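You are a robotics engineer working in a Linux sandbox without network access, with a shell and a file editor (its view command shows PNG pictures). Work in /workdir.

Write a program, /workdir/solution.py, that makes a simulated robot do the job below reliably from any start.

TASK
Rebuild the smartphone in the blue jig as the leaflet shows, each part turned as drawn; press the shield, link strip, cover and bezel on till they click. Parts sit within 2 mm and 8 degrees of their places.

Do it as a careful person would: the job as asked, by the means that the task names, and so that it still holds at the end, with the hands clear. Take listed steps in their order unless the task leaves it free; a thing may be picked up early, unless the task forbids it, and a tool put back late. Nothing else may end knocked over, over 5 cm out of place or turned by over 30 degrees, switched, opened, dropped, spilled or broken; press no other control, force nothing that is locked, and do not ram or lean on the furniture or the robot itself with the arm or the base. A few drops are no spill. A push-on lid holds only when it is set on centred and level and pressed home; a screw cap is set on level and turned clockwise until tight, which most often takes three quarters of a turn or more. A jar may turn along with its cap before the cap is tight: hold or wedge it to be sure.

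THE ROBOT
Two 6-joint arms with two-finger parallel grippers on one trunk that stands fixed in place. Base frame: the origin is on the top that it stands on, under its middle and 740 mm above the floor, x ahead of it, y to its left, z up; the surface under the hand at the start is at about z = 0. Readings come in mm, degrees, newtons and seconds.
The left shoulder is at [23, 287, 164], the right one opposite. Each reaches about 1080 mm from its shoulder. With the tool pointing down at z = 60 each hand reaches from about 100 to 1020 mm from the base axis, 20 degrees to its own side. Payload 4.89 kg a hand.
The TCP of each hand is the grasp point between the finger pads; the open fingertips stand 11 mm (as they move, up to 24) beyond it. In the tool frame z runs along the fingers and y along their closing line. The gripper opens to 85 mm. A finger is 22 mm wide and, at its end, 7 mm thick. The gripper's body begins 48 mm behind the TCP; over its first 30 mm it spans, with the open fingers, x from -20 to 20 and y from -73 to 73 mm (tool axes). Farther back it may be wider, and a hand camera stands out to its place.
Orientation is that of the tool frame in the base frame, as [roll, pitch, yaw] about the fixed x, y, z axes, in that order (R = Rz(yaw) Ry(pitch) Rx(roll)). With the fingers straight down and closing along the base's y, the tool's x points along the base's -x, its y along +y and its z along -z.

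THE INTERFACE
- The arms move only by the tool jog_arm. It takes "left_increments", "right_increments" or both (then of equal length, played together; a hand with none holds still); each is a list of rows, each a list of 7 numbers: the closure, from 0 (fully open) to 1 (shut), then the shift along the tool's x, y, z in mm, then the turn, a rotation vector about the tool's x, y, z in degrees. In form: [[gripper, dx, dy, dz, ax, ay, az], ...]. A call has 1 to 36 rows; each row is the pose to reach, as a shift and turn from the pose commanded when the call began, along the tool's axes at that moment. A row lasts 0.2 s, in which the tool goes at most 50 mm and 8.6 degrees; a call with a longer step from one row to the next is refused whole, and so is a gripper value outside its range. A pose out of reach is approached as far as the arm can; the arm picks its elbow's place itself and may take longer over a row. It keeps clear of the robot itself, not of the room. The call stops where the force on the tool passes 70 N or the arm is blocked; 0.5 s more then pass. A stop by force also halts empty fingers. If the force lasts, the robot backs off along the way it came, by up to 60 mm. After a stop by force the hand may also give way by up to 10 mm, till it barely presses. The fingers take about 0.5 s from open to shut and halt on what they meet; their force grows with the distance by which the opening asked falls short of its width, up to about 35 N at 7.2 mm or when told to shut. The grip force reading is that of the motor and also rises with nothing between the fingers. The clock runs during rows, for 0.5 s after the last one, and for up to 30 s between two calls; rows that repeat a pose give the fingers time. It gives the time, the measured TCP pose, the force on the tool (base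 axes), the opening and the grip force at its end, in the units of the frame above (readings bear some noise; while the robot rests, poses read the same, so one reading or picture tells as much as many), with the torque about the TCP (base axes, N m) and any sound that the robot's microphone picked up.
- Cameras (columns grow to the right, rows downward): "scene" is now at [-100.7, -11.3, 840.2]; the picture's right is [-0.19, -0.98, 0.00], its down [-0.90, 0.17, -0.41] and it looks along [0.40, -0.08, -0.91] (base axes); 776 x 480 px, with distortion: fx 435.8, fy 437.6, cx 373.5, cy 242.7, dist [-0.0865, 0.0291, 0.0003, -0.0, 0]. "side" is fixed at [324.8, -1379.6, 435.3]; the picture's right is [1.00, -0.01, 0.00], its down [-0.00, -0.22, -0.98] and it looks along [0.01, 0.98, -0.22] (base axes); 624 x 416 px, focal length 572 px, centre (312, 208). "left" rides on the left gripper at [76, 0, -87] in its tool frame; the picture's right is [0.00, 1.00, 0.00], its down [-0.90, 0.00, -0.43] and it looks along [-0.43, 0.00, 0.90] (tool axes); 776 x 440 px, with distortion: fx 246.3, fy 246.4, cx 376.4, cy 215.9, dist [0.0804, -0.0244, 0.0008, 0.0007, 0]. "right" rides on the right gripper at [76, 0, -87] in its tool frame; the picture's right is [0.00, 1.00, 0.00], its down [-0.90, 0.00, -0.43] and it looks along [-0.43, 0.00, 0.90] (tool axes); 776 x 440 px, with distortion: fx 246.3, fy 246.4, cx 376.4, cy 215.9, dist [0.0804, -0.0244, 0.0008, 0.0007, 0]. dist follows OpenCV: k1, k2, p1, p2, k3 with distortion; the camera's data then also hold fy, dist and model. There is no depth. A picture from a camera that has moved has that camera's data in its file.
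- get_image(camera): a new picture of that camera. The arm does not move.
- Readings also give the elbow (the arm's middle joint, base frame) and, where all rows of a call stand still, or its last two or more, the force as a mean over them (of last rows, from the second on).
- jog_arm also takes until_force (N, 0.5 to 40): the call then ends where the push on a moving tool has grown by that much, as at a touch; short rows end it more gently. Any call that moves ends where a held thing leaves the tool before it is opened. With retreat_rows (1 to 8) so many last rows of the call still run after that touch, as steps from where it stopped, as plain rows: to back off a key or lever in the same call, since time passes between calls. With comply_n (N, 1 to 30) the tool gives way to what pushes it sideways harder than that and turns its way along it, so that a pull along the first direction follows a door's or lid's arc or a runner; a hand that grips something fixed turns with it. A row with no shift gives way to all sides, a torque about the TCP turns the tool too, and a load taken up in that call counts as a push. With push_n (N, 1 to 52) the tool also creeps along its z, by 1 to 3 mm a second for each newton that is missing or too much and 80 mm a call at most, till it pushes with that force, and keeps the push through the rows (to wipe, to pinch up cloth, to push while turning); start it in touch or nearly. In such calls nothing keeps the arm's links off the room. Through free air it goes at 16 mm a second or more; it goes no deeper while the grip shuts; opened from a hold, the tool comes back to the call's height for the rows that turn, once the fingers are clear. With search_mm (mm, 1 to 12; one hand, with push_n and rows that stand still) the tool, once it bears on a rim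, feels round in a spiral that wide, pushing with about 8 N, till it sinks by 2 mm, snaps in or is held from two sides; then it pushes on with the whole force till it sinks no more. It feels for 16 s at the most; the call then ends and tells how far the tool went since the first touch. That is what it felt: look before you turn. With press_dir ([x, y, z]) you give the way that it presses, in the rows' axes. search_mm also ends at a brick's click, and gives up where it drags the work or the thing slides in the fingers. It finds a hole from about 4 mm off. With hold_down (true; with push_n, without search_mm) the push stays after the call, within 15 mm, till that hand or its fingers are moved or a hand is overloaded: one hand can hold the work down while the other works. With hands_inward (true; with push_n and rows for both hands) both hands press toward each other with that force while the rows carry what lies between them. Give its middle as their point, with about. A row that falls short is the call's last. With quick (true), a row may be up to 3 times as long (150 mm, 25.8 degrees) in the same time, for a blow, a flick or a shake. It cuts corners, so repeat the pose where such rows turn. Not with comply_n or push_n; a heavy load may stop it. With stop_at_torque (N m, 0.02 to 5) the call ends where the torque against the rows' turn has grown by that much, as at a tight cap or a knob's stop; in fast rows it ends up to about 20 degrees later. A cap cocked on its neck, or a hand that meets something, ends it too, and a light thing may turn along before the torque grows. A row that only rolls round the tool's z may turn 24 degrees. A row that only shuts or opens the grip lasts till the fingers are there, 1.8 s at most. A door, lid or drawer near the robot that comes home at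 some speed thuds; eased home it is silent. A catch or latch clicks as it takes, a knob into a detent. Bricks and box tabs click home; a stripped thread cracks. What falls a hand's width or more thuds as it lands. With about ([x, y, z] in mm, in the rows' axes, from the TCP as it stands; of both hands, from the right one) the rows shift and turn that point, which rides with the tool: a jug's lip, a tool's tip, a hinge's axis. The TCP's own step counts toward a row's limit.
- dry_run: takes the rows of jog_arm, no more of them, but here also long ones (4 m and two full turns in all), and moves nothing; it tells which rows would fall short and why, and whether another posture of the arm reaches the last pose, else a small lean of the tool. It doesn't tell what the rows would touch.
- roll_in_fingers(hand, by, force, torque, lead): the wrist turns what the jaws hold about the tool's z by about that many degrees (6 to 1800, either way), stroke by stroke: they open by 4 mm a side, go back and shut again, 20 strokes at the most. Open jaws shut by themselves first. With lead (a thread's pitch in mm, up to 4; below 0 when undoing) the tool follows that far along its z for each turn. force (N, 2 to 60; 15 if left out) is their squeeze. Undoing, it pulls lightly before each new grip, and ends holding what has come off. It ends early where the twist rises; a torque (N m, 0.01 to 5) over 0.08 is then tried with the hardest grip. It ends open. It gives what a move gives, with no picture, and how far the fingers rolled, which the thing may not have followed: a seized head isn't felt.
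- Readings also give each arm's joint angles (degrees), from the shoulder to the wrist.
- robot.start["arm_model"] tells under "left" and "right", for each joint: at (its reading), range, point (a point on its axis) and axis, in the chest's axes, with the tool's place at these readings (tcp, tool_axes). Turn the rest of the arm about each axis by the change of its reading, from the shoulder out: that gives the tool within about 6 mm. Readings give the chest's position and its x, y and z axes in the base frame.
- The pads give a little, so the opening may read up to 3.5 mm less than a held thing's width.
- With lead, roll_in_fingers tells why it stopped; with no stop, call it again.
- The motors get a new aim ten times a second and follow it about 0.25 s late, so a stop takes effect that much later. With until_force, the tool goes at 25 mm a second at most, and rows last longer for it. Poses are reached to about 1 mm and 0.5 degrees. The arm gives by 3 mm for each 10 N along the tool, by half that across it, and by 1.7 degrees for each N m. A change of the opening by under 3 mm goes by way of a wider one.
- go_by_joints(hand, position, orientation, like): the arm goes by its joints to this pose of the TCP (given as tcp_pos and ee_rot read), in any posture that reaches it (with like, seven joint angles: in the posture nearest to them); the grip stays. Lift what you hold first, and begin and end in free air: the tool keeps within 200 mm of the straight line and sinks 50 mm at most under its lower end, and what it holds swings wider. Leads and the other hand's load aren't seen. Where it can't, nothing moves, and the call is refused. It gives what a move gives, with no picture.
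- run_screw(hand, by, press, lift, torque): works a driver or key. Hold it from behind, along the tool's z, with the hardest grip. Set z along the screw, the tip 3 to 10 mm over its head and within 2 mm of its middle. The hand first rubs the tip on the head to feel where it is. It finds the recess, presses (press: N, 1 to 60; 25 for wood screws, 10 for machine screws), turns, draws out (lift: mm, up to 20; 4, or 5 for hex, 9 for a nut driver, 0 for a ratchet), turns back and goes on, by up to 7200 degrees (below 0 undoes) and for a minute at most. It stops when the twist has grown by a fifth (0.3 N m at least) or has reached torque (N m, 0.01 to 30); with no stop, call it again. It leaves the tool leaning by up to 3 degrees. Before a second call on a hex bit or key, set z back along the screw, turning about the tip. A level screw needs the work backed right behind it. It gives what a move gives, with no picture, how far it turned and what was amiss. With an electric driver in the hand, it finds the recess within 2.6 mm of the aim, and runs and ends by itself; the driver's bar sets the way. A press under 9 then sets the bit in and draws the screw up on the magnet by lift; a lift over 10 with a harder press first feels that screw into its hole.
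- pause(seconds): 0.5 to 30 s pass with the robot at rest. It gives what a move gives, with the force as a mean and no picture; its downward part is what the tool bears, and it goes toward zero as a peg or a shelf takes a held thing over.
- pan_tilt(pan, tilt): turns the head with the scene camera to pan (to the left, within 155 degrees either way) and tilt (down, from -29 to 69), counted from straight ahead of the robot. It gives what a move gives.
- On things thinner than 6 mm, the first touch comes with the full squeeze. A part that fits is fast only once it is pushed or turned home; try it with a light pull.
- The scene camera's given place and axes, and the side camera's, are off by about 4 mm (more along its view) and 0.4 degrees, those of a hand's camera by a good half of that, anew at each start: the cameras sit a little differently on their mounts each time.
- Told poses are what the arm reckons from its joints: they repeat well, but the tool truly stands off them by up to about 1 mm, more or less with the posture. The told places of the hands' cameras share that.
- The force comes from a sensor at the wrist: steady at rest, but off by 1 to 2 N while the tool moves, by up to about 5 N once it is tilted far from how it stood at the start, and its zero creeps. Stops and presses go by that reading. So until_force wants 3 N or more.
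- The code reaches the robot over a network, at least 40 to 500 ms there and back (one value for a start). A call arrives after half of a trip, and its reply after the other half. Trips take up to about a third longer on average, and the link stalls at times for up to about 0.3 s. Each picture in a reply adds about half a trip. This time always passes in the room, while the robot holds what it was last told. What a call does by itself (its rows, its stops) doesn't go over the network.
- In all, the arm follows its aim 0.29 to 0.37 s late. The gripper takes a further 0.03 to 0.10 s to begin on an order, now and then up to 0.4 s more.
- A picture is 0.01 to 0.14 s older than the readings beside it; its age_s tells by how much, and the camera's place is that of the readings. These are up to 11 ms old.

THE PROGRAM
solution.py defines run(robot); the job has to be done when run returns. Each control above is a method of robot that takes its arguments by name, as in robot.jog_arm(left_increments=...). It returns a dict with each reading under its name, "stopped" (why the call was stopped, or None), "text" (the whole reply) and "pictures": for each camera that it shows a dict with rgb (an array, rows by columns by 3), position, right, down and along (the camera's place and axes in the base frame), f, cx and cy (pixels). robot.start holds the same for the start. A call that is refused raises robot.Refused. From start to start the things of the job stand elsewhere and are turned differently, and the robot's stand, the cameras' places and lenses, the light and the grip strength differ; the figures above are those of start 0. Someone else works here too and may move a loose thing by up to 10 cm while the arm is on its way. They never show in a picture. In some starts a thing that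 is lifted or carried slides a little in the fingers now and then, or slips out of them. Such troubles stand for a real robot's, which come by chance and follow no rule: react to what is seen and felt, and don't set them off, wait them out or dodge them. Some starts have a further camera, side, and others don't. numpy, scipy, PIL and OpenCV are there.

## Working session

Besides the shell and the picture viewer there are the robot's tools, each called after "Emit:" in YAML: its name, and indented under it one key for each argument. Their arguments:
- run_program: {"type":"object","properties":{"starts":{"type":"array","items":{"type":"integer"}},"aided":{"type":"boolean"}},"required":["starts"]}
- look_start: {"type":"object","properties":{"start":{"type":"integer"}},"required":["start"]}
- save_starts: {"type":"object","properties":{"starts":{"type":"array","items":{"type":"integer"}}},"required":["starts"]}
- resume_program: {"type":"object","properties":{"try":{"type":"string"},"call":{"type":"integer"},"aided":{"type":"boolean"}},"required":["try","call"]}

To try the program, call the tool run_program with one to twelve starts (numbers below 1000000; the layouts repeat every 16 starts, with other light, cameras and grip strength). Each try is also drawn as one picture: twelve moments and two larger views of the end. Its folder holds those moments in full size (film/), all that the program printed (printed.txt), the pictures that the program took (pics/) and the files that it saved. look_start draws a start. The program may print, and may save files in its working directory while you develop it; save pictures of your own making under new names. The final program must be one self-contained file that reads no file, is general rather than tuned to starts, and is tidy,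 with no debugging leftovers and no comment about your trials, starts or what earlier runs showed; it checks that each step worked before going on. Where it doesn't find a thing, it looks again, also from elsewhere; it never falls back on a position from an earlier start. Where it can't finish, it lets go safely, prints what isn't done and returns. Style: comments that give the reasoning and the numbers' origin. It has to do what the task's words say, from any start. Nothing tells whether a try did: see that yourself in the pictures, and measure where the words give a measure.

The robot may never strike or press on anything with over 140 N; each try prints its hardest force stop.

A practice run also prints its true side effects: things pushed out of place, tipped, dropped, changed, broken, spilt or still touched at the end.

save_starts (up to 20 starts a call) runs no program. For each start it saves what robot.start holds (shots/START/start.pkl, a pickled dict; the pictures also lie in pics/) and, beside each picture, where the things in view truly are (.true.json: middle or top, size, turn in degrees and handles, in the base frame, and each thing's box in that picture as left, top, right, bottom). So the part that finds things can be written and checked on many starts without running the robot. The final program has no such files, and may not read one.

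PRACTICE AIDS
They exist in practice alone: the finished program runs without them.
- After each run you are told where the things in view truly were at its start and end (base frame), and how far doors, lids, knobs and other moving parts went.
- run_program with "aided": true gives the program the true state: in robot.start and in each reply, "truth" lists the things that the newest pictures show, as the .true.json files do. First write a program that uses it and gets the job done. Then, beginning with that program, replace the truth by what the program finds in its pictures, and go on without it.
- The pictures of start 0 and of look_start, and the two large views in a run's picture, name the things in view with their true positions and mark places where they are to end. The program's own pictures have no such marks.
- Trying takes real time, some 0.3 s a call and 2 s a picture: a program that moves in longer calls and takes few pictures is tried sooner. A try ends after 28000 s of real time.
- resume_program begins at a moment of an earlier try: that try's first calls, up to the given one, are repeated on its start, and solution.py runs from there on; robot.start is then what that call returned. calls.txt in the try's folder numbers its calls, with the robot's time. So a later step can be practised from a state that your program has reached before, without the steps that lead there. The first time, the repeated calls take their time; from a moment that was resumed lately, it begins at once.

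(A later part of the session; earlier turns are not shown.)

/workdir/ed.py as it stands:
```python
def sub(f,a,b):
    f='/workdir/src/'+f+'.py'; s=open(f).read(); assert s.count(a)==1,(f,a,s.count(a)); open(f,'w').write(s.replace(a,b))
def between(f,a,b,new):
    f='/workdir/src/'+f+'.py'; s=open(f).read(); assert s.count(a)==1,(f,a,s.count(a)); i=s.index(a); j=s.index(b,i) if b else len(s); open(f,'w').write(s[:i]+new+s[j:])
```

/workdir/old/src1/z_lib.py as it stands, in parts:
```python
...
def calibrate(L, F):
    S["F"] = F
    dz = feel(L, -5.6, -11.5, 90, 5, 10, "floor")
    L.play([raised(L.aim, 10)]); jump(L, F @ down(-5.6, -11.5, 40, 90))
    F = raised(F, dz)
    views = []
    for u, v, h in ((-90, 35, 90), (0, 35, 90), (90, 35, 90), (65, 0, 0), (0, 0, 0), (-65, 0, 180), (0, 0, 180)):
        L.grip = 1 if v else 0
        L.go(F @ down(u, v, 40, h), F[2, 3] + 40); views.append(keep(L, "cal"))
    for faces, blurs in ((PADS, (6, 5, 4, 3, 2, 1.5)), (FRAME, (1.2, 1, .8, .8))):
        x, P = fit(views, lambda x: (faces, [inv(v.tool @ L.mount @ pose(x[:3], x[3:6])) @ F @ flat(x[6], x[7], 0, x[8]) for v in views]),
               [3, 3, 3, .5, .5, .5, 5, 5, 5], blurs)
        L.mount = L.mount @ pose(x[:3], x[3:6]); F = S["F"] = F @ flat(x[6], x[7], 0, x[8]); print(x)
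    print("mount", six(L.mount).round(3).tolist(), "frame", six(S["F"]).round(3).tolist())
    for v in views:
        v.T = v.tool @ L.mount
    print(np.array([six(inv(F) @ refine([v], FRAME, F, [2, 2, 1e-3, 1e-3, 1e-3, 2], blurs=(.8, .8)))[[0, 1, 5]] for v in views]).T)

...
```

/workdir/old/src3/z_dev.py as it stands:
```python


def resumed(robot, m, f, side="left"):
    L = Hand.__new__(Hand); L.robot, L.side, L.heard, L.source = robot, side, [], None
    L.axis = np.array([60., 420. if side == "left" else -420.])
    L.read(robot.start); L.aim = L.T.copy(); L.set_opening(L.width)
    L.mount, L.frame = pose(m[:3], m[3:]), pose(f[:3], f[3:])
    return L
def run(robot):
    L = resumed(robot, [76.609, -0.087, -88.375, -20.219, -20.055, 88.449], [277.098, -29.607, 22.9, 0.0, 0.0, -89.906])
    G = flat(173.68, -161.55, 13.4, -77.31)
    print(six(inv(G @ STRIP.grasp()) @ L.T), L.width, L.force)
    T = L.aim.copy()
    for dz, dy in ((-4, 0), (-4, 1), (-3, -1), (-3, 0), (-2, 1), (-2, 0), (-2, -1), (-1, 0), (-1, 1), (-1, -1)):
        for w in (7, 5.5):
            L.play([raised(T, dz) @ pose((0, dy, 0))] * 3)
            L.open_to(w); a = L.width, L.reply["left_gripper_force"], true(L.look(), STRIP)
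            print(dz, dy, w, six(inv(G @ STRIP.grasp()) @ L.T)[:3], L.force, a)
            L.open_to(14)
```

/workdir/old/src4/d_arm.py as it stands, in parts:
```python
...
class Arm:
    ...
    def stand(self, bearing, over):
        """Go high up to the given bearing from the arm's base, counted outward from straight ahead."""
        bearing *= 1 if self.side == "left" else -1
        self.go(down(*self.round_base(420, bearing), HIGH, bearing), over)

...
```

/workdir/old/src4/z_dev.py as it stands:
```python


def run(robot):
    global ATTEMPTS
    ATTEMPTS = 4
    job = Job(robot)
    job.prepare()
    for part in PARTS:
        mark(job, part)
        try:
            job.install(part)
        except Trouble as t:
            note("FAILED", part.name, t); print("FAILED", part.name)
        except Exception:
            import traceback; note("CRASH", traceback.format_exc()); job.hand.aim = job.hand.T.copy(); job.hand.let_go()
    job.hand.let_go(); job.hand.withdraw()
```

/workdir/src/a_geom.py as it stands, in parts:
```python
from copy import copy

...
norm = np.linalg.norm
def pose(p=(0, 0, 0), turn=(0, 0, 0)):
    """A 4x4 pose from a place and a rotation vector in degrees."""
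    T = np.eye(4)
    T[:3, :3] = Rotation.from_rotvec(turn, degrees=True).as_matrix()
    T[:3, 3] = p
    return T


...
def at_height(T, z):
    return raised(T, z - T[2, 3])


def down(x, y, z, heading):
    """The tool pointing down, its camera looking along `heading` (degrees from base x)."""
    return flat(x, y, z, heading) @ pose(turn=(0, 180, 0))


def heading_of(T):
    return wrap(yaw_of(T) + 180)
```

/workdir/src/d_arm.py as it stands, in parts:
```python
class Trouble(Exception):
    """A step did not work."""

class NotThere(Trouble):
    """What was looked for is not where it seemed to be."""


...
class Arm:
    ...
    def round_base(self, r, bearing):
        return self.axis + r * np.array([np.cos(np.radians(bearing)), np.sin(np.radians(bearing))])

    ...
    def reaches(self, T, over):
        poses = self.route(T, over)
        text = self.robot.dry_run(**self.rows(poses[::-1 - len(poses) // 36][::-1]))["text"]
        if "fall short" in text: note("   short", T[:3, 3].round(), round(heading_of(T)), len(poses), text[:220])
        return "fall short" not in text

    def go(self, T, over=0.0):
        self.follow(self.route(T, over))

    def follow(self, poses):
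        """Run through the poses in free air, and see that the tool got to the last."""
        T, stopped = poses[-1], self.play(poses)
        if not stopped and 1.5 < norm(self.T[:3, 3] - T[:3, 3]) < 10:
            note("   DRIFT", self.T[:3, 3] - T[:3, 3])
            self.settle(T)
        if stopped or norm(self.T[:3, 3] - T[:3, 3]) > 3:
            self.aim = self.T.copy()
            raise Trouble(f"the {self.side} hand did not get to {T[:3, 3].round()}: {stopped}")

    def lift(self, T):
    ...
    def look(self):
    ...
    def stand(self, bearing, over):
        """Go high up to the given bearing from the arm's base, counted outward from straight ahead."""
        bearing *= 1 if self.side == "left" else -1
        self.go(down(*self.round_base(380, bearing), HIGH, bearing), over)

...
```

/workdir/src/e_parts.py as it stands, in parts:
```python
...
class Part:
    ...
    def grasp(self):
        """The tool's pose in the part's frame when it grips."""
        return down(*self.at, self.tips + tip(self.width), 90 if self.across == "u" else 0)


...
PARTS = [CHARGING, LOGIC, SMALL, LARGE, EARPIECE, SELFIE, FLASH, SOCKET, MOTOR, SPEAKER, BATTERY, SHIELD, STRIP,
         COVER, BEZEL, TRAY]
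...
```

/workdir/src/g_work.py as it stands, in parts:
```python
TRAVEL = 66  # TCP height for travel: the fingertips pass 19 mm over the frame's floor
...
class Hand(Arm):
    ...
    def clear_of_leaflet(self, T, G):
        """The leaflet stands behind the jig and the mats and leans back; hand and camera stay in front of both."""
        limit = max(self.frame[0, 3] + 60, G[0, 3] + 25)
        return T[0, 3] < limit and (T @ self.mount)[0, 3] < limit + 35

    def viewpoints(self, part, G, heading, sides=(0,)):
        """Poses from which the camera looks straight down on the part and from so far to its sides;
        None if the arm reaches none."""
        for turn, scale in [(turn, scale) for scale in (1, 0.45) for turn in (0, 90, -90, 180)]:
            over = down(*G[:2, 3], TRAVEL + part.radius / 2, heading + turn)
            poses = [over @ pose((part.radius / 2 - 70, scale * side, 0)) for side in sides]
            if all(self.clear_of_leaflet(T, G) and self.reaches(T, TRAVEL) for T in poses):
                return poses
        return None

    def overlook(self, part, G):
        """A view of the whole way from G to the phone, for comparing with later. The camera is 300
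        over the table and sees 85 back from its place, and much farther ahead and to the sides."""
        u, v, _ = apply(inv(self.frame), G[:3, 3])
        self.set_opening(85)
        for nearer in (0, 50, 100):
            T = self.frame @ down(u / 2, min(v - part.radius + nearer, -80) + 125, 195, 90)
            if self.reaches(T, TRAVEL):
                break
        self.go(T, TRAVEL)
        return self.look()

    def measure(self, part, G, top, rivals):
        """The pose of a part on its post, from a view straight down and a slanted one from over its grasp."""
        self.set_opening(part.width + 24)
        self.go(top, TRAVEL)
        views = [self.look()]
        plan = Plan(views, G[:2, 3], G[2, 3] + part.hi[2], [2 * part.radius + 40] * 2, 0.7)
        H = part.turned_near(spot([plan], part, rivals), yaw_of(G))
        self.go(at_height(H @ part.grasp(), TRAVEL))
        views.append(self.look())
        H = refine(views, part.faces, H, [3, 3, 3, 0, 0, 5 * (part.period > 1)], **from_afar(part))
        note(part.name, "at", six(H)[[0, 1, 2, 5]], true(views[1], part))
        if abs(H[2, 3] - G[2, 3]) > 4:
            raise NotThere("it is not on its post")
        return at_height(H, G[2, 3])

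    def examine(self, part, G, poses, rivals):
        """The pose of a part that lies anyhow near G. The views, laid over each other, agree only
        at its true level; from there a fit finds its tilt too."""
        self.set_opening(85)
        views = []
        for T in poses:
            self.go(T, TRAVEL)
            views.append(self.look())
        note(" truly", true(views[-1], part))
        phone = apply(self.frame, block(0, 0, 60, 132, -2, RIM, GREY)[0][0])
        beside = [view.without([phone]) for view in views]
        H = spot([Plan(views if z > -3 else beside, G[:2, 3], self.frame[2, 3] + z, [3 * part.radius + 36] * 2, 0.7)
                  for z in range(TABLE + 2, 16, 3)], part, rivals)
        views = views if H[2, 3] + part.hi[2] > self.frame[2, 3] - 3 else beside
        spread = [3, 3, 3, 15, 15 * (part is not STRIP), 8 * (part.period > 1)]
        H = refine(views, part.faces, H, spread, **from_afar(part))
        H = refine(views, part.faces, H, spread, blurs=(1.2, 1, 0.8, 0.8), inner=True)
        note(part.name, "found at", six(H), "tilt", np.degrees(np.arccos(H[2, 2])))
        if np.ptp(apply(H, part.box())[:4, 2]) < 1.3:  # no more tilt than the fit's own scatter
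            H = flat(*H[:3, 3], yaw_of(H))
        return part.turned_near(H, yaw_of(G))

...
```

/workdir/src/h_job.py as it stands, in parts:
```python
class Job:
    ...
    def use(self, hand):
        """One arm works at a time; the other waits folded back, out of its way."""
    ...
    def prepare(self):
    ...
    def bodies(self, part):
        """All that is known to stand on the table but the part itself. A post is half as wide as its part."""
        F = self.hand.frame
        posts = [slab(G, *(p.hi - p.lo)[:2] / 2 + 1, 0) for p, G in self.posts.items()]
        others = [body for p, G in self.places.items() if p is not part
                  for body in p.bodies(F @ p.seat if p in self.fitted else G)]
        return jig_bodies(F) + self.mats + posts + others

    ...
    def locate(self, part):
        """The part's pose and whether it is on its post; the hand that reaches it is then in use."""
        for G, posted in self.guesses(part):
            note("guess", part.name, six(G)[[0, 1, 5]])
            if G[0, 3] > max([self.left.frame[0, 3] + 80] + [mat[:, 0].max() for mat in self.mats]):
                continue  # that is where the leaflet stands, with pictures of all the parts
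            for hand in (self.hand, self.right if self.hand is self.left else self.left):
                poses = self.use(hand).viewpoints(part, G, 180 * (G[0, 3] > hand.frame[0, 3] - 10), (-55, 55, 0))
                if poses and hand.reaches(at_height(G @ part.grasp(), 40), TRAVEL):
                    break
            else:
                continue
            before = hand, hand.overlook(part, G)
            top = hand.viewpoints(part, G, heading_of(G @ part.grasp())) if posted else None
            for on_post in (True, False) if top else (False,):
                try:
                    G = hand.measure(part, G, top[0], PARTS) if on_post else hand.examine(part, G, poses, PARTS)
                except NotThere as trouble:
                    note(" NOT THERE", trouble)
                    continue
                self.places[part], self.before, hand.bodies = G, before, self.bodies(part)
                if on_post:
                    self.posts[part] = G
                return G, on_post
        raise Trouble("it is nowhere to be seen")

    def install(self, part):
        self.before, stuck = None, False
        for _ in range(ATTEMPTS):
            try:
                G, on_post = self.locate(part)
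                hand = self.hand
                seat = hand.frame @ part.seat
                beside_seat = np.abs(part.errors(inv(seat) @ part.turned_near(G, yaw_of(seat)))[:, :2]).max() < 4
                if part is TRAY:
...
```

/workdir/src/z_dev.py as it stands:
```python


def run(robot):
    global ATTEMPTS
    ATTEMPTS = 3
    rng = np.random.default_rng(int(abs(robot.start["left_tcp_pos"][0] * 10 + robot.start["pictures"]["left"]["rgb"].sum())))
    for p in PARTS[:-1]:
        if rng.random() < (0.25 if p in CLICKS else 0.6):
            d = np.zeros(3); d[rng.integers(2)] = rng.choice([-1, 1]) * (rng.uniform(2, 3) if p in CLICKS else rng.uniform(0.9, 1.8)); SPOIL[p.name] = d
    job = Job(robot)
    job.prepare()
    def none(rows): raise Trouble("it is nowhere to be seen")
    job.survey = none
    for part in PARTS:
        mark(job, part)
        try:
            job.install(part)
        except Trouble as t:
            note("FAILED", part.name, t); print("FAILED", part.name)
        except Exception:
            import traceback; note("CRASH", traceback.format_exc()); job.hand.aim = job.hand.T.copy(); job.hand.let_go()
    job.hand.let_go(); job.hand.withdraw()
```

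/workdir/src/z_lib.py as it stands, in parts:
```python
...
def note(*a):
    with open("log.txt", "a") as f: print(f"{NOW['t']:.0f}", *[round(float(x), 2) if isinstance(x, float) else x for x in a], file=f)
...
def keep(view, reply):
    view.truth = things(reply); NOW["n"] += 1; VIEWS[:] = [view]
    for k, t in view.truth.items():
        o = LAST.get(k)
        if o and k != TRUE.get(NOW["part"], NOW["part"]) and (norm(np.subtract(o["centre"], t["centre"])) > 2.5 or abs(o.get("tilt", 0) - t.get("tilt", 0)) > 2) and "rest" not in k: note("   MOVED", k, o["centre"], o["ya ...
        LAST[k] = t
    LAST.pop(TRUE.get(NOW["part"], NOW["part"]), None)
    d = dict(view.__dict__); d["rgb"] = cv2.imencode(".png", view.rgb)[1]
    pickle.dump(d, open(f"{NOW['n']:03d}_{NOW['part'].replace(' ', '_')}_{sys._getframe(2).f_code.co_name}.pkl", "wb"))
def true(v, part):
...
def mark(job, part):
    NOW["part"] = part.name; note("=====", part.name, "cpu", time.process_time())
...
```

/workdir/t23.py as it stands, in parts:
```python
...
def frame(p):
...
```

```bash
cd /workdir && cat src/e_parts.py; cat src/z_dry.py; cat mk.sh; cat lg.sh; cat dev.py; cat ed.py; ls runs | tail -20; ls runs/032_start208; cat runs/032_start208/calls.txt | cut -c1-250; cat runs/032_start208/log.txt
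```

```text
BLACK, STEEL, GOLD, GREEN = (58, 60, 60), (190, 195, 192), (198, 172, 95), (62, 104, 75)
BLUE, LENS, ORANGE, RED = (55, 90, 147), (35, 57, 89), (185, 118, 58), (160, 62, 62)
YELLOW, WHITE, GREY, TEAL = (203, 180, 65), (204, 204, 193), (80, 84, 84), (40, 108, 102)
WOOD, MAT, JIG_BLUE = (145, 118, 82), (125, 134, 135), (35, 65, 115)


def prints(z, colour, w, h, *places):
    return [face for u, v in places or [(0, 0)] for face in block(u, v, w, h, z, z, colour)]


def dots(z, colour, d, *places):
    return [face for u, v in places or [(0, 0)] for face in disc(u, v, d, z, z, colour)]


class Part:
    def __init__(self, name, faces, seat, across, width, tips, at=(0, 0), period=360):
        self.name, self.faces, self.seat, self.period = name, faces, flat(*seat), period
        corners = np.vstack([face[0] for face in faces])
        self.lo, self.hi = corners.min(0), corners.max(0)
        self.radius = norm(self.hi[:2])
        self.across, self.width, self.tips, self.at = across, width, tips, at
        self.shoulder = faces[0][0][:, 2].max()

    def box(self, margin=0):
        return np.array([(u, v, z) for z in (self.hi[2] + margin, 0) for u in (self.lo[0] - margin, self.hi[0] + margin)
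                         for v in (self.lo[1] - margin, self.hi[1] + margin)])

    def turned_near(self, G, yaw):
        """Of the poses in which the part looks as it does at G, the one turned nearest to `yaw`."""
        return G @ flat(yaw=yaw + wrap(yaw_of(G) - yaw, self.period) - yaw_of(G))

    def bodies(self, G):
        return [apply(G, corners) for corners, _ in self.faces]

    def covers(self, G, H):
        """Whether the part at G lies over or right beside the place H."""
        return inside(apply(G, self.box(5))[:, :2], H[None, :2, 3])[0] > 0

    def errors(self, off):
        """How far each corner is moved by `off`; the first four are the upper ones."""
        return apply(off, self.box()) - self.box()

    def grasp(self):
        """The tool's pose in the part's frame when it grips."""
        return down(*self.at, self.tips + tip(self.width), 90 if self.across == "u" else 0)


PADS = prints(0.1, BLACK, 33, 37, (-5.55, -11.5)) + prints(0.3, ORANGE, 18, 28, (15, 32.1))
JIG = prints(0, JIG_BLUE, 96, 160) + prints(0, (130, 130, 125), 60, 132) + PADS
RIBS_ALONG = ((-26.9, 32, 46), (-14.9, -63, -50), (-14.9, -48.6, -37), (-11.75, 32, 46), (-10.8, 38.5, 63.3),
              (-8.45, 13.5, 37), (2.2, 38.5, 63.3), (4, 52, 63.3), (16.9, -48.8, 12), (26.1, 52, 63.3))
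RIBS_ACROSS = ((-49.55, -14.3, 27), (-48.95, -27, -15.6), (-35.9, -27, 16.3), (12.8, -27, 27), (31.6, -26.5, -12),
               (37.85, -10, 1.5), (46.8, -26.5, -12), (50.85, -10, 27), (51.75, 4.5, 25.5))
FRAME = (block(0, 0, 60, 132, 0, 0, STEEL, 3) + PADS
         + [block(u, (a + b) / 2, 0.7, b - a, 0, 1.8, GREY)[0] for u, a, b in RIBS_ALONG]
         + [block((a + b) / 2, v, b - a, 0.7, 0, 1.8, GREY)[0] for v, a, b in RIBS_ACROSS]
         + prints(3.5, STEEL, 18.4, 17.1, (-18.2, 22.3))
         + block(-28.8, 0, 2.4, 129, 0, 3, STEEL) + block(28.8, 0, 2.4, 129, 0, 3, STEEL)
         + block(0, -64.8, 57, 2.4, 0, 3, STEEL) + block(0, 64.8, 57, 2.4, 0, 3, STEEL))

CHARGING = Part("charging board",
                block(0, 0, 40.5, 12, 0, 2, GREEN) + block(-6.7, -2, 8.1, 7.4, 2, 3.8, STEEL)
                + prints(2.6, GOLD, 6.3, 3.3, (15.05, 0.1)),
                (6.55, -56.7, 0.45), "v", 12.4, -1.0)
LOGIC = Part("logic board",
             block(5.4, 0, 23.5, 36, 0, 1.9, GREEN)[:1] + block(0, -6.55, 34.3, 22.9, 0, 1.9, GREEN)
             + prints(1.9, GREEN, 23.5, 36, (5.4, 0)) + block(5.1, 11.2, 10.9, 10, 1.9, 3.2, BLACK)
             + prints(2.5, GOLD, 6.4, 3.35, (11.8, -13.15)) + block(-5.2, -7.1, 18.3, 14.3, 1.9, 3.75, GOLD)
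             + prints(3.8, BLACK, 10.9, 10.9, (-5.2, -7.1)),
             (9.75, 31.85, 0.6), "v", 35.8, -1.0, (4, 0))
LARGE = Part("large camera",
             block(0, 0, 14.8, 14.8, 0, 3.9, STEEL) + disc(0, 0, 11.1, 3.9, 5.2, BLACK) + dots(5.4, LENS, 7.2)
             + dots(5.7, BLACK, 2.7),
             (-19.35, 55.35, 0.7), "u", 15, 0.3, period=90)
SMALL = Part("small camera",
             block(0, 0, 13, 13, 0, 3.9, BLACK) + disc(0, 0, 9.5, 3.9, 5.2, BLACK) + dots(5.4, LENS, 5.9)
             + dots(5.7, BLACK, 2.4),
             (-19.35, 39.2, 0.95), "u", 13, 0.3, period=90)
EARPIECE = Part("earpiece",
                block(0, 0, 19.8, 9.7, 0, 4.2, BLACK) + prints(4.4, STEEL, 13.35, 7.3)
                + prints(4.4, GOLD, 1.9, 6.3, (-8.2, 0), (8.2, 0)),
                (15.05, 57.8, 0.55), "v", 10, 0.6, period=180)
SELFIE = Part("selfie camera", block(0, 0, 11, 11, 0, 3.8, ORANGE) + prints(4.1, STEEL, 7, 7),
              (-4.3, 57.35, 0.9), "v", 11, 0.3, (3, 0), 90)
FLASH = Part("flash", block(0, 0, 11, 11, 0, 3.85, WHITE) + dots(4.25, YELLOW, 6.4),
             (-4.3, 44.35, 0.8), "v", 11, 0.3, (3, 0), 90)
MOTOR = Part("vibration motor", disc(0, 0, 10.8, 0, 3.6, STEEL) + dots(4.15, BLUE, 8.55),
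             (-21.4, -42.4, 0.75), "u", 11, 0.3, period=1)
SOCKET = Part("headphone socket", block(0, 0, 11, 12.4, 0, 4.1, BLUE) + prints(4.5, GOLD, 9, 3, (0, 4.2)),
              (-21.4, -56.45, 0.65), "u", 11, 0.5)
SPEAKER = Part("loudspeaker",
               block(0, 0, 29.7, 11.6, 0, 4.3, BLACK) + prints(4.6, STEEL, 16, 8.7)
               + dots(4.6, RED, 4.1, (-11.35, 0), (11.35, 0)),
               (1, -42.4, 0.55), "v", 11.7, 0.6, period=180)
BATTERY = Part("battery",
               block(0, 0, 42.7, 46.4, 0, 4.2, BLACK) + prints(4.5, YELLOW, 40.6, 5.85, (0, 19.35))
               + prints(4.5, ORANGE, 10.6, 8.85, (10.95, 17.85)),
               (-5.55, -11.55, 0.7), "u", 43, 0.6)
STRIP = Part("link strip",
             block(0, 0, 8.1, 76, 1.4, 2, ORANGE) + block(0, 37.75, 7.9, 5.9, 1.4, 2.1, STEEL)
             + block(0, -37.75, 7.9, 5.9, 1.4, 2.1, STEEL),
             (21.55, -18.95, 2.8), "u", 8, -2.5, period=180)
SHIELD = Part("steel shield",
              block(0, 0, 22, 18, 1, 2.3, STEEL)
              + dots(2.35, BLACK, 0.8, *[(u, v) for u in (-7, 0, 7) for v in (-4.95, 4.95)]),
              (4.55, 24.75, 3), "u", 22, -0.7, period=180)
COVER = Part("back cover", block(0, 0, 59.7, 131.8, 0, 3.6, TEAL, 3) + prints(3.8, GREY, 25.2, 27.7, (-12.8, 47.3)),
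             (0, 0, 3.45), "u", 60, 0.2)
BEZEL = Part("camera bezel",
             block(0, 0, 29.8, 32.4, 2, 3.4, BLACK, 2) + dots(4.05, STEEL, 11.85, (-6.55, 7.7))
             + dots(4.05, LENS, 10.1, (-6.55, 7.7)) + dots(4.05, STEEL, 10.2, (-6.55, -8.25))
             + dots(4.05, LENS, 8.5, (-6.55, -8.25)) + prints(4.05, YELLOW, 4.2, 13.1, (8.35, -3.3)),
             (-12.8, 47.3, 6.6), "u", 30, 0.5)
TRAY = Part("SIM tray",
            block(0.4, 0, 21, 14.4, 0, 1.4, GREY) + prints(1.7, GOLD, 12.4, 8.85, (1.85, 0))
            + block(-9.9, 0, 1.7, 16.1, -0.5, 2.3, RED),
            (-21, 22.1, 0.2), "v", 16.4, -1.0, (-13, 0))
PARTS = [CHARGING, LOGIC, SMALL, LARGE, EARPIECE, SELFIE, FLASH, SOCKET, MOTOR, SPEAKER, BATTERY, SHIELD, STRIP,
         COVER, BEZEL, TRAY]
CLICKS = {SHIELD: (4.55, 24.75, 5.4, 0), STRIP: (23.3, -19, 5.2, 90), COVER: (0, 0, 7.1, 0), BEZEL: (-12.8, 47.3, 10.1, 0)}

NEAR={0: {'loudspeaker': (231.0, -352.0, -82.0), 'headphone socket': (252.0, -278.0, -88.0), 'charging board': (185.0, -291.0, -84.0), 'sim tray': (161.0, 58.0, -60.0), 'camera bezel': (148.0, 126.0, -60.0)}, 1: {'loudspeaker': (201.0, -271.0, -110.0), 'charging board': (190.0, -195.0, -113.0), 'sim tray': (189.0, 127.0, -93.0), 'back cover': (306.0, -316.0, -113.0)}, 2: {'vibration motor': (208.0, -205.0, -78.0), 'loudspeaker': (144.0, -293.0, -74.0), 'headphone socket': (155.0, -217.0, -81.0), 'charging board': (90.0, -238.0, -77.0), 'sim tray': (107.0, 123.0, -90.0), 'steel shield': (159.0, 76.0, -90.0), 'link strip': (173.0, -162.0, -77.0), 'back cover': (255.0, -268.0, -77.0), 'camera bezel': (129.0, 188.0, -90.0)}, 3: {'loudspeaker': (208.0, -327.0, -95.0), 'headphone socket': (246.0, -260.0, -101.0), 'charging board': (177.0, -256.0, -98.0), 'sim tray': (156.0, 115.0, -103.0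), 'steel shield': (196.0, 58.0, -103.0), 'camera bezel': (192.0, 174.0, -103.0)}, 4: {'small camera': (201.0, 223.0, -87.0), 'loudspeaker': (214.0, -308.0, -75.0), 'headphone socket': (227.0, -232.0, -81.0), 'charging board': (162.0, -251.0, -78.0), 'sim tray': (100.0, 153.0, -88.0), 'steel shield': (154.0, 109.0, -88.0), 'camera bezel': (119.0, 219.0, -88.0)}, 5: {'loudspeaker': (230.0, -308.0, -68.0), 'headphone socket': (233.0, -231.0, -75.0), 'charging board': (171.0, -259.0, -71.0)}, 6: {'loudspeaker': (220.0, -322.0, -103.0), 'headphone socket': (267.0, -261.0, -109.0), 'charging board': (200.0, -248.0, -106.0)}, 7: {'loudspeaker': (277.0, -353.0, -59.0), 'headphone socket': (268.0, -276.0, -66.0), 'charging board': (211.0, -313.0, -62.0), 'sim tray': (159.0, 49.0, -64.0), 'camera bezel': (151.0, 117.0, -64.0)}, 8: {'loudspeaker': (124.0, -286.0, -65.0), 'headphone socket': (123.0, -209.0, -71.0), 'charging board': (62.0, -240.0, -67.0), 'sim tray': (186.0, 106.0, -67.0), 'link strip': (131.0, -151.0, -68.0), 'back cover': (230.0, -243.0, -68.0), 'camera bezel': (180.0, 175.0, -67.0)}, 9: {'loudspeaker': (93.0, -248.0, -102.0), 'headphone socket': (138.0, -186.0, -108.0), 'charging board': (71.0, -174.0, -104.0), 'link strip': (180.0, -145.0, -105.0), 'back cover': (203.0, -277.0, -105.0)}, 10: {'loudspeaker': (269.0, -293.0, -90.0), 'charging board': (232.0, -224.0, -93.0), 'sim tray': (161.0, 129.0, -86.0), 'camera bezel': (178.0, 195.0, -86.0)}, 11: {'loudspeaker': (171.0, -273.0, -88.0), 'headphone socket': (201.0, -201.0, -94.0), 'charging board': (132.0, -206.0, -91.0), 'sim tray': (166.0, 182.0, -97.0), 'back cover': (285.0, -275.0, -91.0), 'camera bezel': (196.0, 243.0, -97.0)}, 12: {'loudspeaker': (229.0, -314.0, -69.0), 'headphone socket': (233.0, -237.0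, -76.0), 'charging board': (170.0, -263.0, -72.0)}, 13: {'loudspeaker': (207.0, -274.0, -88.0), 'charging board': (168.0, -207.0, -91.0), 'sim tray': (165.0, 87.0, -82.0), 'camera bezel': (179.0, 154.0, -82.0)}, 14: {'loudspeaker': (213.0, -269.0, -95.0), 'charging board': (183.0, -198.0, -97.0), 'sim tray': (199.0, 119.0, -96.0)}, 15: {'loudspeaker': (176.0, -278.0, -79.0), 'charging board': (128.0, -218.0, -82.0), 'sim tray': (193.0, 185.0, -105.0), 'camera bezel': (231.0, 242.0, -105.0)}}
import re
def why(robot, A, T):
    t = robot.dry_run(**A.rows([at_height(T, 100), T]))["text"]
    return "ok" if "every row" in t else "/".join(re.findall(r"row \d: ([^;]*); short by ([\d.]*)", t)[-1])
def run(robot):
    L, R = Arm(robot, "left"), Arm(robot, "right")
    for A, B in ((L, R), (R, L)):
        B.park(); A.go(down(400, 150 if A is L else -150, 400, 0), 400)
        A.go(down(300, 0, 100, 0))
        for i, d in NEAR.items():
            for k, (x, y, yaw) in d.items():
                if A is R and not (y > 0 and np.hypot(x - 60, y - 420) < 260) and not (y < 0 and np.hypot(x - 60, y + 420) > 230): continue
                r = [why(robot, A, down(x, y, 37, yaw + dh)) for dh in (0, 90, 180)]
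                if r != ["ok"] * 3: print(A.side, i, k, (x, y, yaw), r)
#!/bin/bash
cd /workdir; cat src/[a-y]_*.py src/z_lib.py ${1:-src/z_dev.py} > solution.py; python3 -c "import ast;ast.parse(open('solution.py').read())"; wc -l solution.py; date
#!/bin/bash
# lg.sh run from to : the log between two parts
awk -v a="===== $2" -v b="===== $3" 'index($0,a){p=1} index($0,b)&&b!="===== "{p=0} p' runs/$1/log.txt | grep -v -E " guess |HEARD|release at|frame moved|parts rest" | sed -E 's/ +/ /g; s/\[ /[/g; s/([0-9]\.[0-9])[0-9]/\1/g; s/\.0([],])/\1/g' | cut -c1-${4:-150}
import pickle, glob, time
for f in sorted(glob.glob('/workdir/src/[a-y]_*.py')): exec(compile(open(f).read(), f, 'exec'))
from vis import save, load, gam, grid
def sheet(patches, k=4, n=5):
    out=[]
    for p in patches:
        a=np.zeros((p.shape[0]*p.shape[1],3)); b=a.copy(); a[p.edge]=p.rgb; b[p.edge]=p.drawn
        out.append(np.vstack([a.reshape(p.shape)[::-1,::-1],b.reshape(p.shape)[::-1,::-1]]))
    return tile([cv2.resize(o,None,fx=k,fy=k,interpolation=cv2.INTER_NEAREST) for o in out],n)
def tile(ims,n):
    rows=[]
    for i in range(0,len(ims),n):
        r=ims[i:i+n]; h=max(a.shape[0] for a in r)
        rows.append(np.hstack([np.pad(a,((0,h-a.shape[0]+4),(0,4),(0,0))) for a in r]))
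    w=max(a.shape[1] for a in rows)
    return np.vstack([np.pad(a,((0,0),(0,w-a.shape[1]),(0,0))) for a in rows])
np.set_printoptions(suppress=True, linewidth=200, precision=2)
def fingers(T,w):
    out=[]
    for s in (1,-1):
        c=np.array([[x,s*(w/2+y),tip(w)-z] for x in (-12,12) for y,z in ((-0.5,-0.5),(8,-0.5),(-0.5,45),(22,45))])
        out.append(apply(T,c))
        out.append(apply(T,[[x,s*y,z] for x in (-20,20) for y,z in ((w/2-6,-22),(w/2+22,-22),(10,-70),(75,-70))]))
    out.append(apply(T,[[x,y,z] for x in (-38,38) for y in (-40,40) for z in (-70,-50)]))
    return out
def lv(f):
    v=View.__new__(View); v.__dict__=pickle.load(open(f,'rb'))
    if v.rgb.ndim<3: v.rgb=cv2.imdecode(v.rgb,1)
    return v
def crop(v,X,w,h,k):
    c=v.pixel(np.array([X],float))[0]
    im=cv2.getRectSubPix(v.rgb,(w,h),tuple(map(float,c)))[::-1,::-1]
    return cv2.resize(im,None,fx=k,fy=k,interpolation=cv2.INTER_CUBIC)
def label(im,t):
    im=np.ascontiguousarray(im); cv2.putText(im,t,(3,14),0,0.5,(255,255,0),1); return im
def six(T): return np.r_[T[:3, 3], turn_of(T)]
NOM=pose((76,0,-87)); NOM[:3,:3]=Rotation.from_matrix(np.array([[0,1,0],[-0.902,0,-0.431],[-0.431,0,0.902]]).T).as_matrix()
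def note(*a): print(*a)
def refine2(views, faces, G, spread, **k):
    x, P = fit(views, lambda x: (faces, [inv(v.T) @ G @ pose(x[:3], x[3:]) for v in views]), spread, **k)
    return G @ pose(x[:3], x[3:]), P
def overlay(v,faces,G,X,w,h,k):
    c=v.pixel(np.array([X],float))[0]
    im=np.ascontiguousarray(gam(cv2.resize(cv2.getRectSubPix(v.rgb,(w,h),tuple(map(float,c))),None,fx=k,fy=k,interpolation=cv2.INTER_CUBIC),0.6))
    for f in faces:
        p=((v.pixel(apply(G,f[0]))-c+[(w-1)/2,(h-1)/2]+0.5)*k-0.5).astype(np.float32)
        cv2.polylines(im,[(cv2.convexHull(p)*16).astype(int)],True,(255,0,0),1,cv2.LINE_AA,4)
    return im[::-1,::-1]
def _plan(self, T, w, h, step):
    nx, ny = round(w / step), round(h / step)
    a, b = np.meshgrid((np.arange(nx) - (nx - 1) / 2) * step, ((ny - 1) / 2 - np.arange(ny)) * step)
    uv = self.pixel(apply(T, np.stack([a, b, 0 * a], -1))).astype(np.float32)
    return cv2.remap(self.rgb, uv[..., 0], uv[..., 1], cv2.INTER_LINEAR)
View.plan=_plan
def sub(f,a,b):
    f='/workdir/src/'+f+'.py'; s=open(f).read(); assert s.count(a)==1,(f,a,s.count(a)); open(f,'w').write(s.replace(a,b))
def between(f,a,b,new):
    f='/workdir/src/'+f+'.py'; s=open(f).read(); assert s.count(a)==1,(f,a,s.count(a)); i=s.index(a); j=s.index(b,i) if b else len(s); open(f,'w').write(s[:i]+new+s[j:])
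030_start200
030_start201
030_start202
030_start203
030_start204
030_start205
030_start206
030_start207
030_start208
030_start209
030_start210
030_start211
032_start208
032_start212
032_start213
032_start214
032_start215
032_start216
032_start217
032_start221
calls.txt
film
film.png
log.txt
pics
printed.txt
solution.py
1 1.0 s go_by_joints
2 5.8 s jog_arm
3 11.7 s jog_arm
12    DRIFT [ 2.79  5.   -0.3 ]
12    REFUSED it found no way there; nothing moved
```

```bash
cd /workdir && python3 - <<'E'
from ed import *
sub('d_arm','self.round_base(380, bearing)','self.round_base(420, bearing)')
E
cp src/z_dev.py old/z_dev_spoil.py
cat > /tmp/smoke.py <<'E'


def run(robot):
    job = Job(robot)
    job.prepare()
    for part in PARTS[:1]:
        mark(job, part)
        job.install(part)
E
./mk.sh /tmp/smoke.py
```

```text
1332 solution.py
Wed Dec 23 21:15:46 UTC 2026
```

Emit:
run_program:
  starts: [200]
  aided: true

```text
start 200: the program crashed; ended at 557 s after 388 calls; force stops 0; side effects: none; picture: runs/033_start200/film.png
truly, at the start (base frame, mm): large camera middle [326.0, 237.0, 16.0], turned -62.0 degrees; small camera middle [256.0, 207.0, 16.0], turned -67.0 degrees; selfie camera middle [287.0, 160.0, 15.0], turned -62.0 degrees; flash module middle [309.0, 108.0, 15.0], turned -71.0 degrees; earpiece middle [370.0, 134.0, 15.0], turned -66.0 degrees; loudspeaker middle [124.0, -286.0, 15.0], turned -65.0 degrees; headphone socket middle [123.0, -209.0, 15.0], turned -71.0 degrees; flat battery middle [227.0, -142.0, 15.0], turned -64.0 degrees; charging board middle [62.0, -240.0, 15.0], turned -67.0 degrees; logic board middle [348.0, 186.0, 15.0], turned -63.0 degrees; sim tray middle [186.0, 106.0, 14.0], turned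 -67.0 degrees; steel shield middle [252.0, 84.0, 14.0], turned -67.0 degrees; link strip middle [131.0, -151.0, 14.0], turned -68.0 degrees; back cover middle [230.0, -243.0, 15.0], turned -68.0 degrees; camera bezel middle [180.0, 175.0, 15.0], turned -67.0 degrees; yellow phone middle [459.0, 345.0, 31.0], turned -90.0 degrees
truly, at the end (base frame, mm): large camera middle [326.0, 237.0, 16.0], turned -62.0 degrees; small camera middle [256.0, 207.0, 16.0], turned -67.0 degrees; selfie camera middle [287.0, 160.0, 15.0], turned -62.0 degrees; flash module middle [309.0, 108.0, 15.0], turned -71.0 degrees; earpiece middle [370.0, 134.0, 15.0], turned -66.0 degrees; vibration motor middle [173.0, -188.0, 15.0], turned -69.0 degrees; loudspeaker middle [124.0, -286.0, 15.0], turned -65.0 degrees; headphone socket middle [123.0, -209.0, 15.0], turned -71.0 degrees; flat battery middle [227.0, -142.0, 15.0], turned -64.0 degrees; charging board middle [62.0, -240.0, 15.0], turned -67.0 degrees; logic board middle [348.0, 186.0, 15.0], turned -63.0 degrees; sim tray middle [186.0, 106.0, 14.0], turned -67.0 degrees; steel shield middle [252.0, 84.0, 14.0], turned -67.0 degrees; link strip middle [131.0, -151.0, 14.0], turned -68.0 degrees; back cover middle [230.0, -243.0, 15.0], turned -68.0 degrees; camera bezel middle [180.0, 175.0, 15.0], turned -67.0 degrees
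charging board: the left hand did not get to [ 188. -344.   77.]: None
charging board: the left hand did not get to [ 188. -344.   77.]: None
charging board: the left hand did not get to [ 188. -344.   77.]: None
charging board: the left hand did not get to [ 188. -344.   77.]: None
charging board: the left hand did not get to [ 188. -344.   77.]: None
charging board: the left hand did not get to [ 188. -344.   77.]: None
Traceback (most recent call last):
  File "solution.py", line 1332, in run
    job.install(part)
    ~~~~~~~~~~~^^^^^^
  File "solution.py", line 1258, in install
    raise Trouble("it could not be fitted")
<run_path>.Trouble: it could not be fitted
```

```bash
cd /workdir && cut -c1-330 runs/033_start200/log.txt | head -70
```

```text
23 scene 0.83 [272.53 -36.65  23.     0.     0.   -88.3 ]
39 jig 0.78 [270.8  -28.05  23.    -0.    -0.   -91.58]
72 scatter 0.19
72 mount [70.938, -1.98, -82.614, -20.038, -20.05, 88.251] frame [277.003, -30.061, 22.7, -0.0, -0.0, -90.002]
100    DRIFT [-1.1  -1.66  0.6 ]
106 jig 0.75 [274.93 -28.05  23.     0.     0.   -88.42]
138 scatter 0.15
138 mount [76.121, -2.877, -90.046, -20.188, -19.984, 88.41] frame [277.064, -30.139, 22.7, 0.0, 0.0, -89.95]
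169 mat [268.76 152.73 113.43] 169.81 249.21
169 mat [ 160.51 -215.96  112.48] 189.9 249.17
169 stock flash [309.76 107.73 -66.57] ([309.0, 108.0, 15.0], -71.0)
169 stock link strip [ 132.17 -152.15  -67.52] ([131.0, -151.0, 14.0], -68.0)
169 stock small camera [256.76 207.73 -66.57] ([256.0, 207.0, 16.0], -67.0)
169 stock logic board [347.   185.5  -66.57] ([348.0, 186.0, 15.0], -63.0)
169 stock selfie camera [286.76 159.73 -66.57] ([287.0, 160.0, 15.0], -62.0)
169 stock steel shield [251.65  84.12 -66.57] ([252.0, 84.0, 14.0], -67.0)
169 stock large camera [325.76 236.73 -66.57] ([326.0, 237.0, 16.0], -62.0)
169 stock battery [ 226.49 -142.12  -67.52] ([227.0, -142.0, 15.0], -64.0)
169 stock vibration motor [ 172.51 -188.96  -67.52] ([173.0, -188.0, 15.0], -69.0)
169 stock earpiece [369.76 133.73 -66.57] ([370.0, 134.0, 15.0], -66.0)
169 stock headphone socket [ 121.51 -209.96  -67.52] ([123.0, -209.0, 15.0], -71.0)
169 stock back cover [ 232.2  -243.4   -67.52] ([230.0, -243.0, 15.0], -68.0)
169 stock loudspeaker [ 123.93 -286.38  -67.52] ([124.0, -286.0, 15.0], -65.0)
169 stock SIM tray [186.78 105.89 -66.57] ([186.0, 106.0, 14.0], -67.0)
169 stock camera bezel [182.28 175.92 -66.57] ([180.0, 175.0, 15.0], -67.0)
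169 stock charging board [  64.2  -239.64  -67.52] ([62.0, -240.0, 15.0], -67.0)
169 ===== charging board cpu 16.53
169 guess charging board [  64.2  -239.64  -67.52]
169    short [ 124. -295.   77.] 0 15 left hand would fall short: row 5, 6, 7, 8, 9, 10, 11, 12, 13, 14, 15 (row 5: the arm would meet the other arm; short by 5.0 mm and 2.0 degrees; no clear posture reaches the last pose from here; it does with the tool tur
169    short [   9. -180.   77.] 90 26 left hand would fall short: row 12, 13, 14, 15, 16, 17, 18, 19, 20, 21, 22, 23, 24, 25, 26 (row 12: the arm would meet the other arm; short by 5.0 mm and 2.0 degrees; another posture of the arm reaches the last pose)
169    short [   9. -299.   77.] -90 11 left hand would fall short: row 2, 3, 4, 5, 6, 7, 8, 9, 10, 11 (row 2: the arm would meet the other arm; short by 22.0 mm and 0.0 degrees; no clear posture reaches the last pose from here; it does with the tool turned by
169    short [   5. -295.   77.] -180 15 left hand would fall short: row 4, 5, 6, 7, 8, 9, 10, 11, 12, 13, 14, 15 (row 4: the arm would meet the other arm; short by 10.0 mm and 3.0 degrees; no clear posture reaches the last pose from here; it does with the tool
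169    short [ 124. -264.   77.] 0 15 left hand would fall short: row 7, 8, 9, 10, 11, 12, 13, 14, 15 (row 7: the arm would meet the other arm; short by 8.0 mm and 4.0 degrees; another posture of the arm reaches the last pose)
169    short [  39. -180.   77.] 90 26 left hand would fall short: row 22, 23, 24, 25, 26 (row 22: joint 6 at its end (1 is at the shoulder); short by 13.0 mm and 9.0 degrees; another posture of the arm reaches the last pose)
169    short [  39. -299.   77.] -90 10 left hand would fall short: row 2, 3, 4, 5, 6, 7, 8, 9, 10 (row 2: the arm would meet the other arm; short by 21.0 mm and 0.0 degrees; no clear posture reaches the last pose from here; it does with the tool turned by [-1
169    short [   5. -264.   77.] -180 15 left hand would fall short: row 4, 5, 6, 7, 8, 9, 10, 11, 12, 13, 14, 15 (row 4: the arm would meet the other arm; short by 6.0 mm and 2.0 degrees; another posture of the arm reaches the last pose)
199    DRIFT [-0.8   0.26 -1.3 ]
200    short [ 124. -295.   77.] 0 15 right hand would fall short: row 10, 11, 12, 13, 14, 15 (row 10: the arm would meet the robot's body; short by 14.0 mm and 2.0 degrees; no clear posture reaches the last pose from here; it does with the tool turned by [-
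200    short [  64. -240.   40.] -68 19 right hand would fall short: row 14, 15, 16, 17, 18, 19 (row 14: the arm would meet the robot's body; short by 19.0 mm and 5.0 degrees; no clear posture reaches the last pose from here; it does with the tool turned by [-
200 guess charging board [ 129.04 -288.92  -67.52]
200    short [ 188. -344.   77.] 0 15 right hand would fall short: row 10, 11, 12, 13, 14, 15 (row 10: the arm would meet the robot's body; short by 11.0 mm and 1.0 degrees; no clear posture reaches the last pose from here; it does with the tool turned by [-
200    short [  74. -229.   77.] 90 15 right hand would fall short: row 12, 13, 14, 15 (row 12: the arm would meet the robot's body; short by 12.0 mm and 1.0 degrees; no clear posture reaches the last pose from here; it does with the tool turned by [-11.0, -1
200    short [  74. -348.   77.] -90 22 right hand would fall short: row 13, 14, 15, 16, 17, 18, 19, 20, 21, 22 (row 13: the arm would meet the robot's body; short by 12.0 mm and 3.0 degrees; no clear posture reaches the last pose from here)
200    short [  70. -234.   77.] -180 19 right hand would fall short: row 16, 17, 18, 19 (row 16: the arm would meet the robot's body; short by 13.0 mm and 4.0 degrees; no clear posture reaches the last pose from here; it does with the tool turned by [0.0, -15.
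200    short [ 188. -314.   77.] 0 15 right hand would fall short: row 11, 12, 13, 14, 15 (row 11: the arm would meet the robot's body; short by 34.0 mm and 4.0 degrees; no clear posture reaches the last pose from here; it does with the tool turned by [-30.0
200    short [ 104. -229.   77.] 90 15 right hand would fall short: row 12, 13, 14, 15 (row 12: the arm would meet the robot's body; short by 12.0 mm and 1.0 degrees; no clear posture reaches the last pose from here; it does with the tool turned by [-11.0, -1
200    short [ 104. -348.   77.] -90 22 right hand would fall short: row 14, 15, 16, 17, 18, 19, 20, 21, 22 (row 14: the arm would meet the robot's body; short by 25.0 mm and 7.0 degrees; no clear posture reaches the last pose from here)
200    short [  70. -264.   77.] -180 19 right hand would fall short: row 13, 14, 15, 16, 17, 18, 19 (row 13: the arm would meet the robot's body; short by 4.0 mm and 1.0 degrees; no clear posture reaches the last pose from here; it does with the tool turned by
228    short [ 152. -344.   77.] -68 12 left hand would fall short: row 8, 9, 10, 11, 12 (row 8: the arm would meet the other arm; short by 18.0 mm and 5.0 degrees; no clear posture reaches the last pose from here)
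231  spot 0.49 [ 130.   -281.34   17.     -7.35]
231  NOT THERE it is not to be seen there
233    DRIFT [-0.08  4.12  0.34]
233    REFUSED it found no way there; nothing moved
233 TROUBLE the left hand did not get to [ 188. -344.   77.]: None
237 guess charging board [  64.2  -239.64  -67.52]
237    short [ 124. -295.   77.] 0 6 left hand would fall short: row 2, 3, 4, 5, 6 (row 2: the arm would meet the robot's body; short by 8.0 mm and 0.0 degrees; no clear posture reaches the last pose from here; it does with the tool turned by [-15.0, 0.0, 0
237    short [   9. -180.   77.] 90 37 left hand would fall short: row 3, 4, 5, 6, 7, 8, 9, 10, 11, 12, 13, 14, 15, 16, 17 (row 3: the arm would meet the robot's body; short by 13.0 mm and 14.0 degrees; another posture of the arm reaches the last pose)
237    short [   9. -299.   77.] -90 15 left hand would fall short: row 2, 3, 4, 5, 6, 7, 8, 9, 10, 11, 12, 13, 14, 15 (row 2: the arm would meet the robot's body; short by 7.0 mm and 3.0 degrees; no clear posture reaches the last pose from here; it does with 
237    short [   5. -185.   77.] -180 26 left hand would fall short: row 3, 4, 5, 6, 7, 8, 9, 10, 11, 12, 13, 14, 15, 16, 17, 18, 19, 20, 21, 22, 23, 24, 25, 26 (row 3: the arm would meet the robot's body; short by 5.0 mm and 3.0 degrees; another posture of the
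237    short [  64. -240.   40.] -68 12 left hand would fall short: row 2, 3, 4, 5, 6, 7, 8, 9, 10, 11, 12 (row 2: the arm would meet the robot's body; short by 3.0 mm and 1.0 degrees; another posture of the arm reaches the last pose)
263    short [ 124. -295.   77.] 0 15 right hand would fall short: row 10, 11, 12, 13, 14, 15 (row 10: the arm would meet the robot's body; short by 14.0 mm and 2.0 degrees; no clear posture reaches the last pose from here; it does with the tool turned by [-
263    short [  64. -240.   40.] -68 19 right hand would fall short: row 14, 15, 16, 17, 18, 19 (row 14: the arm would meet the robot's body; short by 19.0 mm and 5.0 degrees; no clear posture reaches the last pose from here; it does with the tool turned by [-
263 guess charging board [ 129.04 -288.92  -67.52]
263    short [ 188. -344.   77.] 0 15 right hand would fall short: row 10, 11, 12, 13, 14, 15 (row 10: the arm would meet the robot's body; short by 11.0 mm and 1.0 degrees; no clear posture reaches the last pose from here; it does with the tool turned by [-
263    short [  74. -229.   77.] 90 15 right hand would fall short: row 12, 13, 14, 15 (row 12: the arm would meet the robot's body; short by 12.0 mm and 1.0 degrees; no clear posture reaches the last pose from here; it does with the tool turned by [-11.0, -1
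263    short [  74. -348.   77.] -90 22 right hand would fall short: row 13, 14, 15, 16, 17, 18, 19, 20, 21, 22 (row 13: the arm would meet the robot's body; short by 12.0 mm and 3.0 degrees; no clear posture reaches the last pose from here)
263    short [  70. -234.   77.] -180 19 right hand would fall short: row 16, 17, 18, 19 (row 16: the arm would meet the robot's body; short by 13.0 mm and 4.0 degrees; no clear posture reaches the last pose from here; it does with the tool turned by [0.0, -15.
263    short [ 188. -314.   77.] 0 15 right hand would fall short: row 11, 12, 13, 14, 15 (row 11: the arm would meet the robot's body; short by 34.0 mm and 4.0 degrees; no clear posture reaches the last pose from here; it does with the tool turned by [-30.0
263    short [ 104. -229.   77.] 90 15 right hand would fall short: row 12, 13, 14, 15 (row 12: the arm would meet the robot's body; short by 12.0 mm and 1.0 degrees; no clear posture reaches the last pose from here; it does with the tool turned by [-11.0, -1
263    short [ 104. -348.   77.] -90 22 right hand would fall short: row 14, 15, 16, 17, 18, 19, 20, 21, 22 (row 14: the arm would meet the robot's body; short by 25.0 mm and 7.0 degrees; no clear posture reaches the last pose from here)
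```

```bash
cd /workdir && python3 - <<'E'
from ed import *
between('g_work','    def viewpoints(self, part','    def overlook(','''    def view_from_above(self, part, G, heading, sides=()):
        """Views straight down on the part and from so far to its sides, as many as the arm reaches."""
        def reached(poses):
            return [T for T in poses if self.clear_of_leaflet(T, G) and self.reaches(T, TRAVEL)]
        best = []
        for turn in (0, 90, -90, 180):
            top = down(*G[:2, 3], TRAVEL + part.radius / 2, heading + turn) @ pose((part.radius / 2 - 70, 0, 0))
            if len(best) <= len(sides) and reached([top]):
                best = max(best, reached([top @ pose((0, side, 0)) for side in sides]) + [top], key=len)
        views = []
        for T in best:
            with suppress(OutOfReach):  # a view is as good from a little short of its place
                self.go(T, TRAVEL)
            views.append(self.look())
        if len(views) < 1 + bool(sides):
            raise NotThere("the camera does not get over it")
        return views

''')
sub('g_work','def measure(self, part, G, top, rivals):','def measure(self, part, G, rivals):')
sub('g_work','''        self.go(top, TRAVEL)
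        views = [self.look()]
''','''        views = self.view_from_above(part, G, heading_of(G @ part.grasp()))
''')
sub('g_work','def examine(self, part, G, poses, rivals):','def examine(self, part, G, rivals):')
sub('g_work','''        views = []
        for T in poses:
            self.go(T, TRAVEL)
            views.append(self.look())
        note(" truly"''','''        views = self.view_from_above(part, G, 180 * (G[0, 3] > self.frame[0, 3] - 10), (-55, 55))
        note(" truly"''')
sub('a_geom','from copy import copy','from contextlib import suppress\nfrom copy import copy')
sub('a_geom','class NotThere(Trouble):','class OutOfReach(Trouble):\n    """The arm fell short of a pose."""\n\n\nclass NotThere(Trouble):')
sub('d_arm','''        if stopped or norm(self.T[:3, 3] - T[:3, 3]) > 3:
            self.aim = self.T.copy()
            raise Trouble(f"the {self.side} hand did not get to {T[:3, 3].round()}: {stopped}")
''','''        if stopped:
            raise Trouble(f"the {self.side} hand was stopped: {stopped}")
        if norm(self.T[:3, 3] - T[:3, 3]) > 3:
            self.aim = self.T.copy()
            raise OutOfReach(f"the {self.side} hand did not get to {T[:3, 3].round()}")
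''')
between('h_job','            for hand in (self.hand, self.right if','    def install(','''            hands = (self.hand, self.right if self.hand is self.left else self.left)
            if not any(self.use(hand).reaches(at_height(G @ part.grasp(), 40), TRAVEL) for hand in hands):
                continue
            hand = self.hand
            before = hand, hand.overlook(part, G)
            for on_post in (True, False) if posted else (False,):
                try:
                    G = (hand.measure if on_post else hand.examine)(part, G, PARTS)
                except NotThere as trouble:
                    note(" NOT THERE", trouble)
                    continue
                self.places[part], self.before, hand.bodies = G, before, self.bodies(part)
                if on_post:
                    self.posts[part] = G
                return G, on_post
        raise Trouble("it is nowhere to be seen")

''')
sub('d_arm','text[:220])','text[text.find("(row"):][:70])')
E
sed -i 's/sys._getframe(2).f_code.co_name/sys._getframe(3 if sys._getframe(2).f_code.co_name == "view_from_above" else 2).f_code.co_name/' src/z_lib.py
./mk.sh /tmp/smoke.py
```

```text
1337 solution.py
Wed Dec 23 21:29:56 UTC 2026Traceback (most recent call last):
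  File "<stdin>", line 34, in <module>
  File "/workdir/ed.py", line 2, in sub
    f='/workdir/src/'+f+'.py'; s=open(f).read(); assert s.count(a)==1,(f,a,s.count(a)); open(f,'w').write(s.replace(a,b))
                                                        ^^^^^^^^^^^^^
AssertionError: ('/workdir/src/a_geom.py', 'class NotThere(Trouble):', 0)
```

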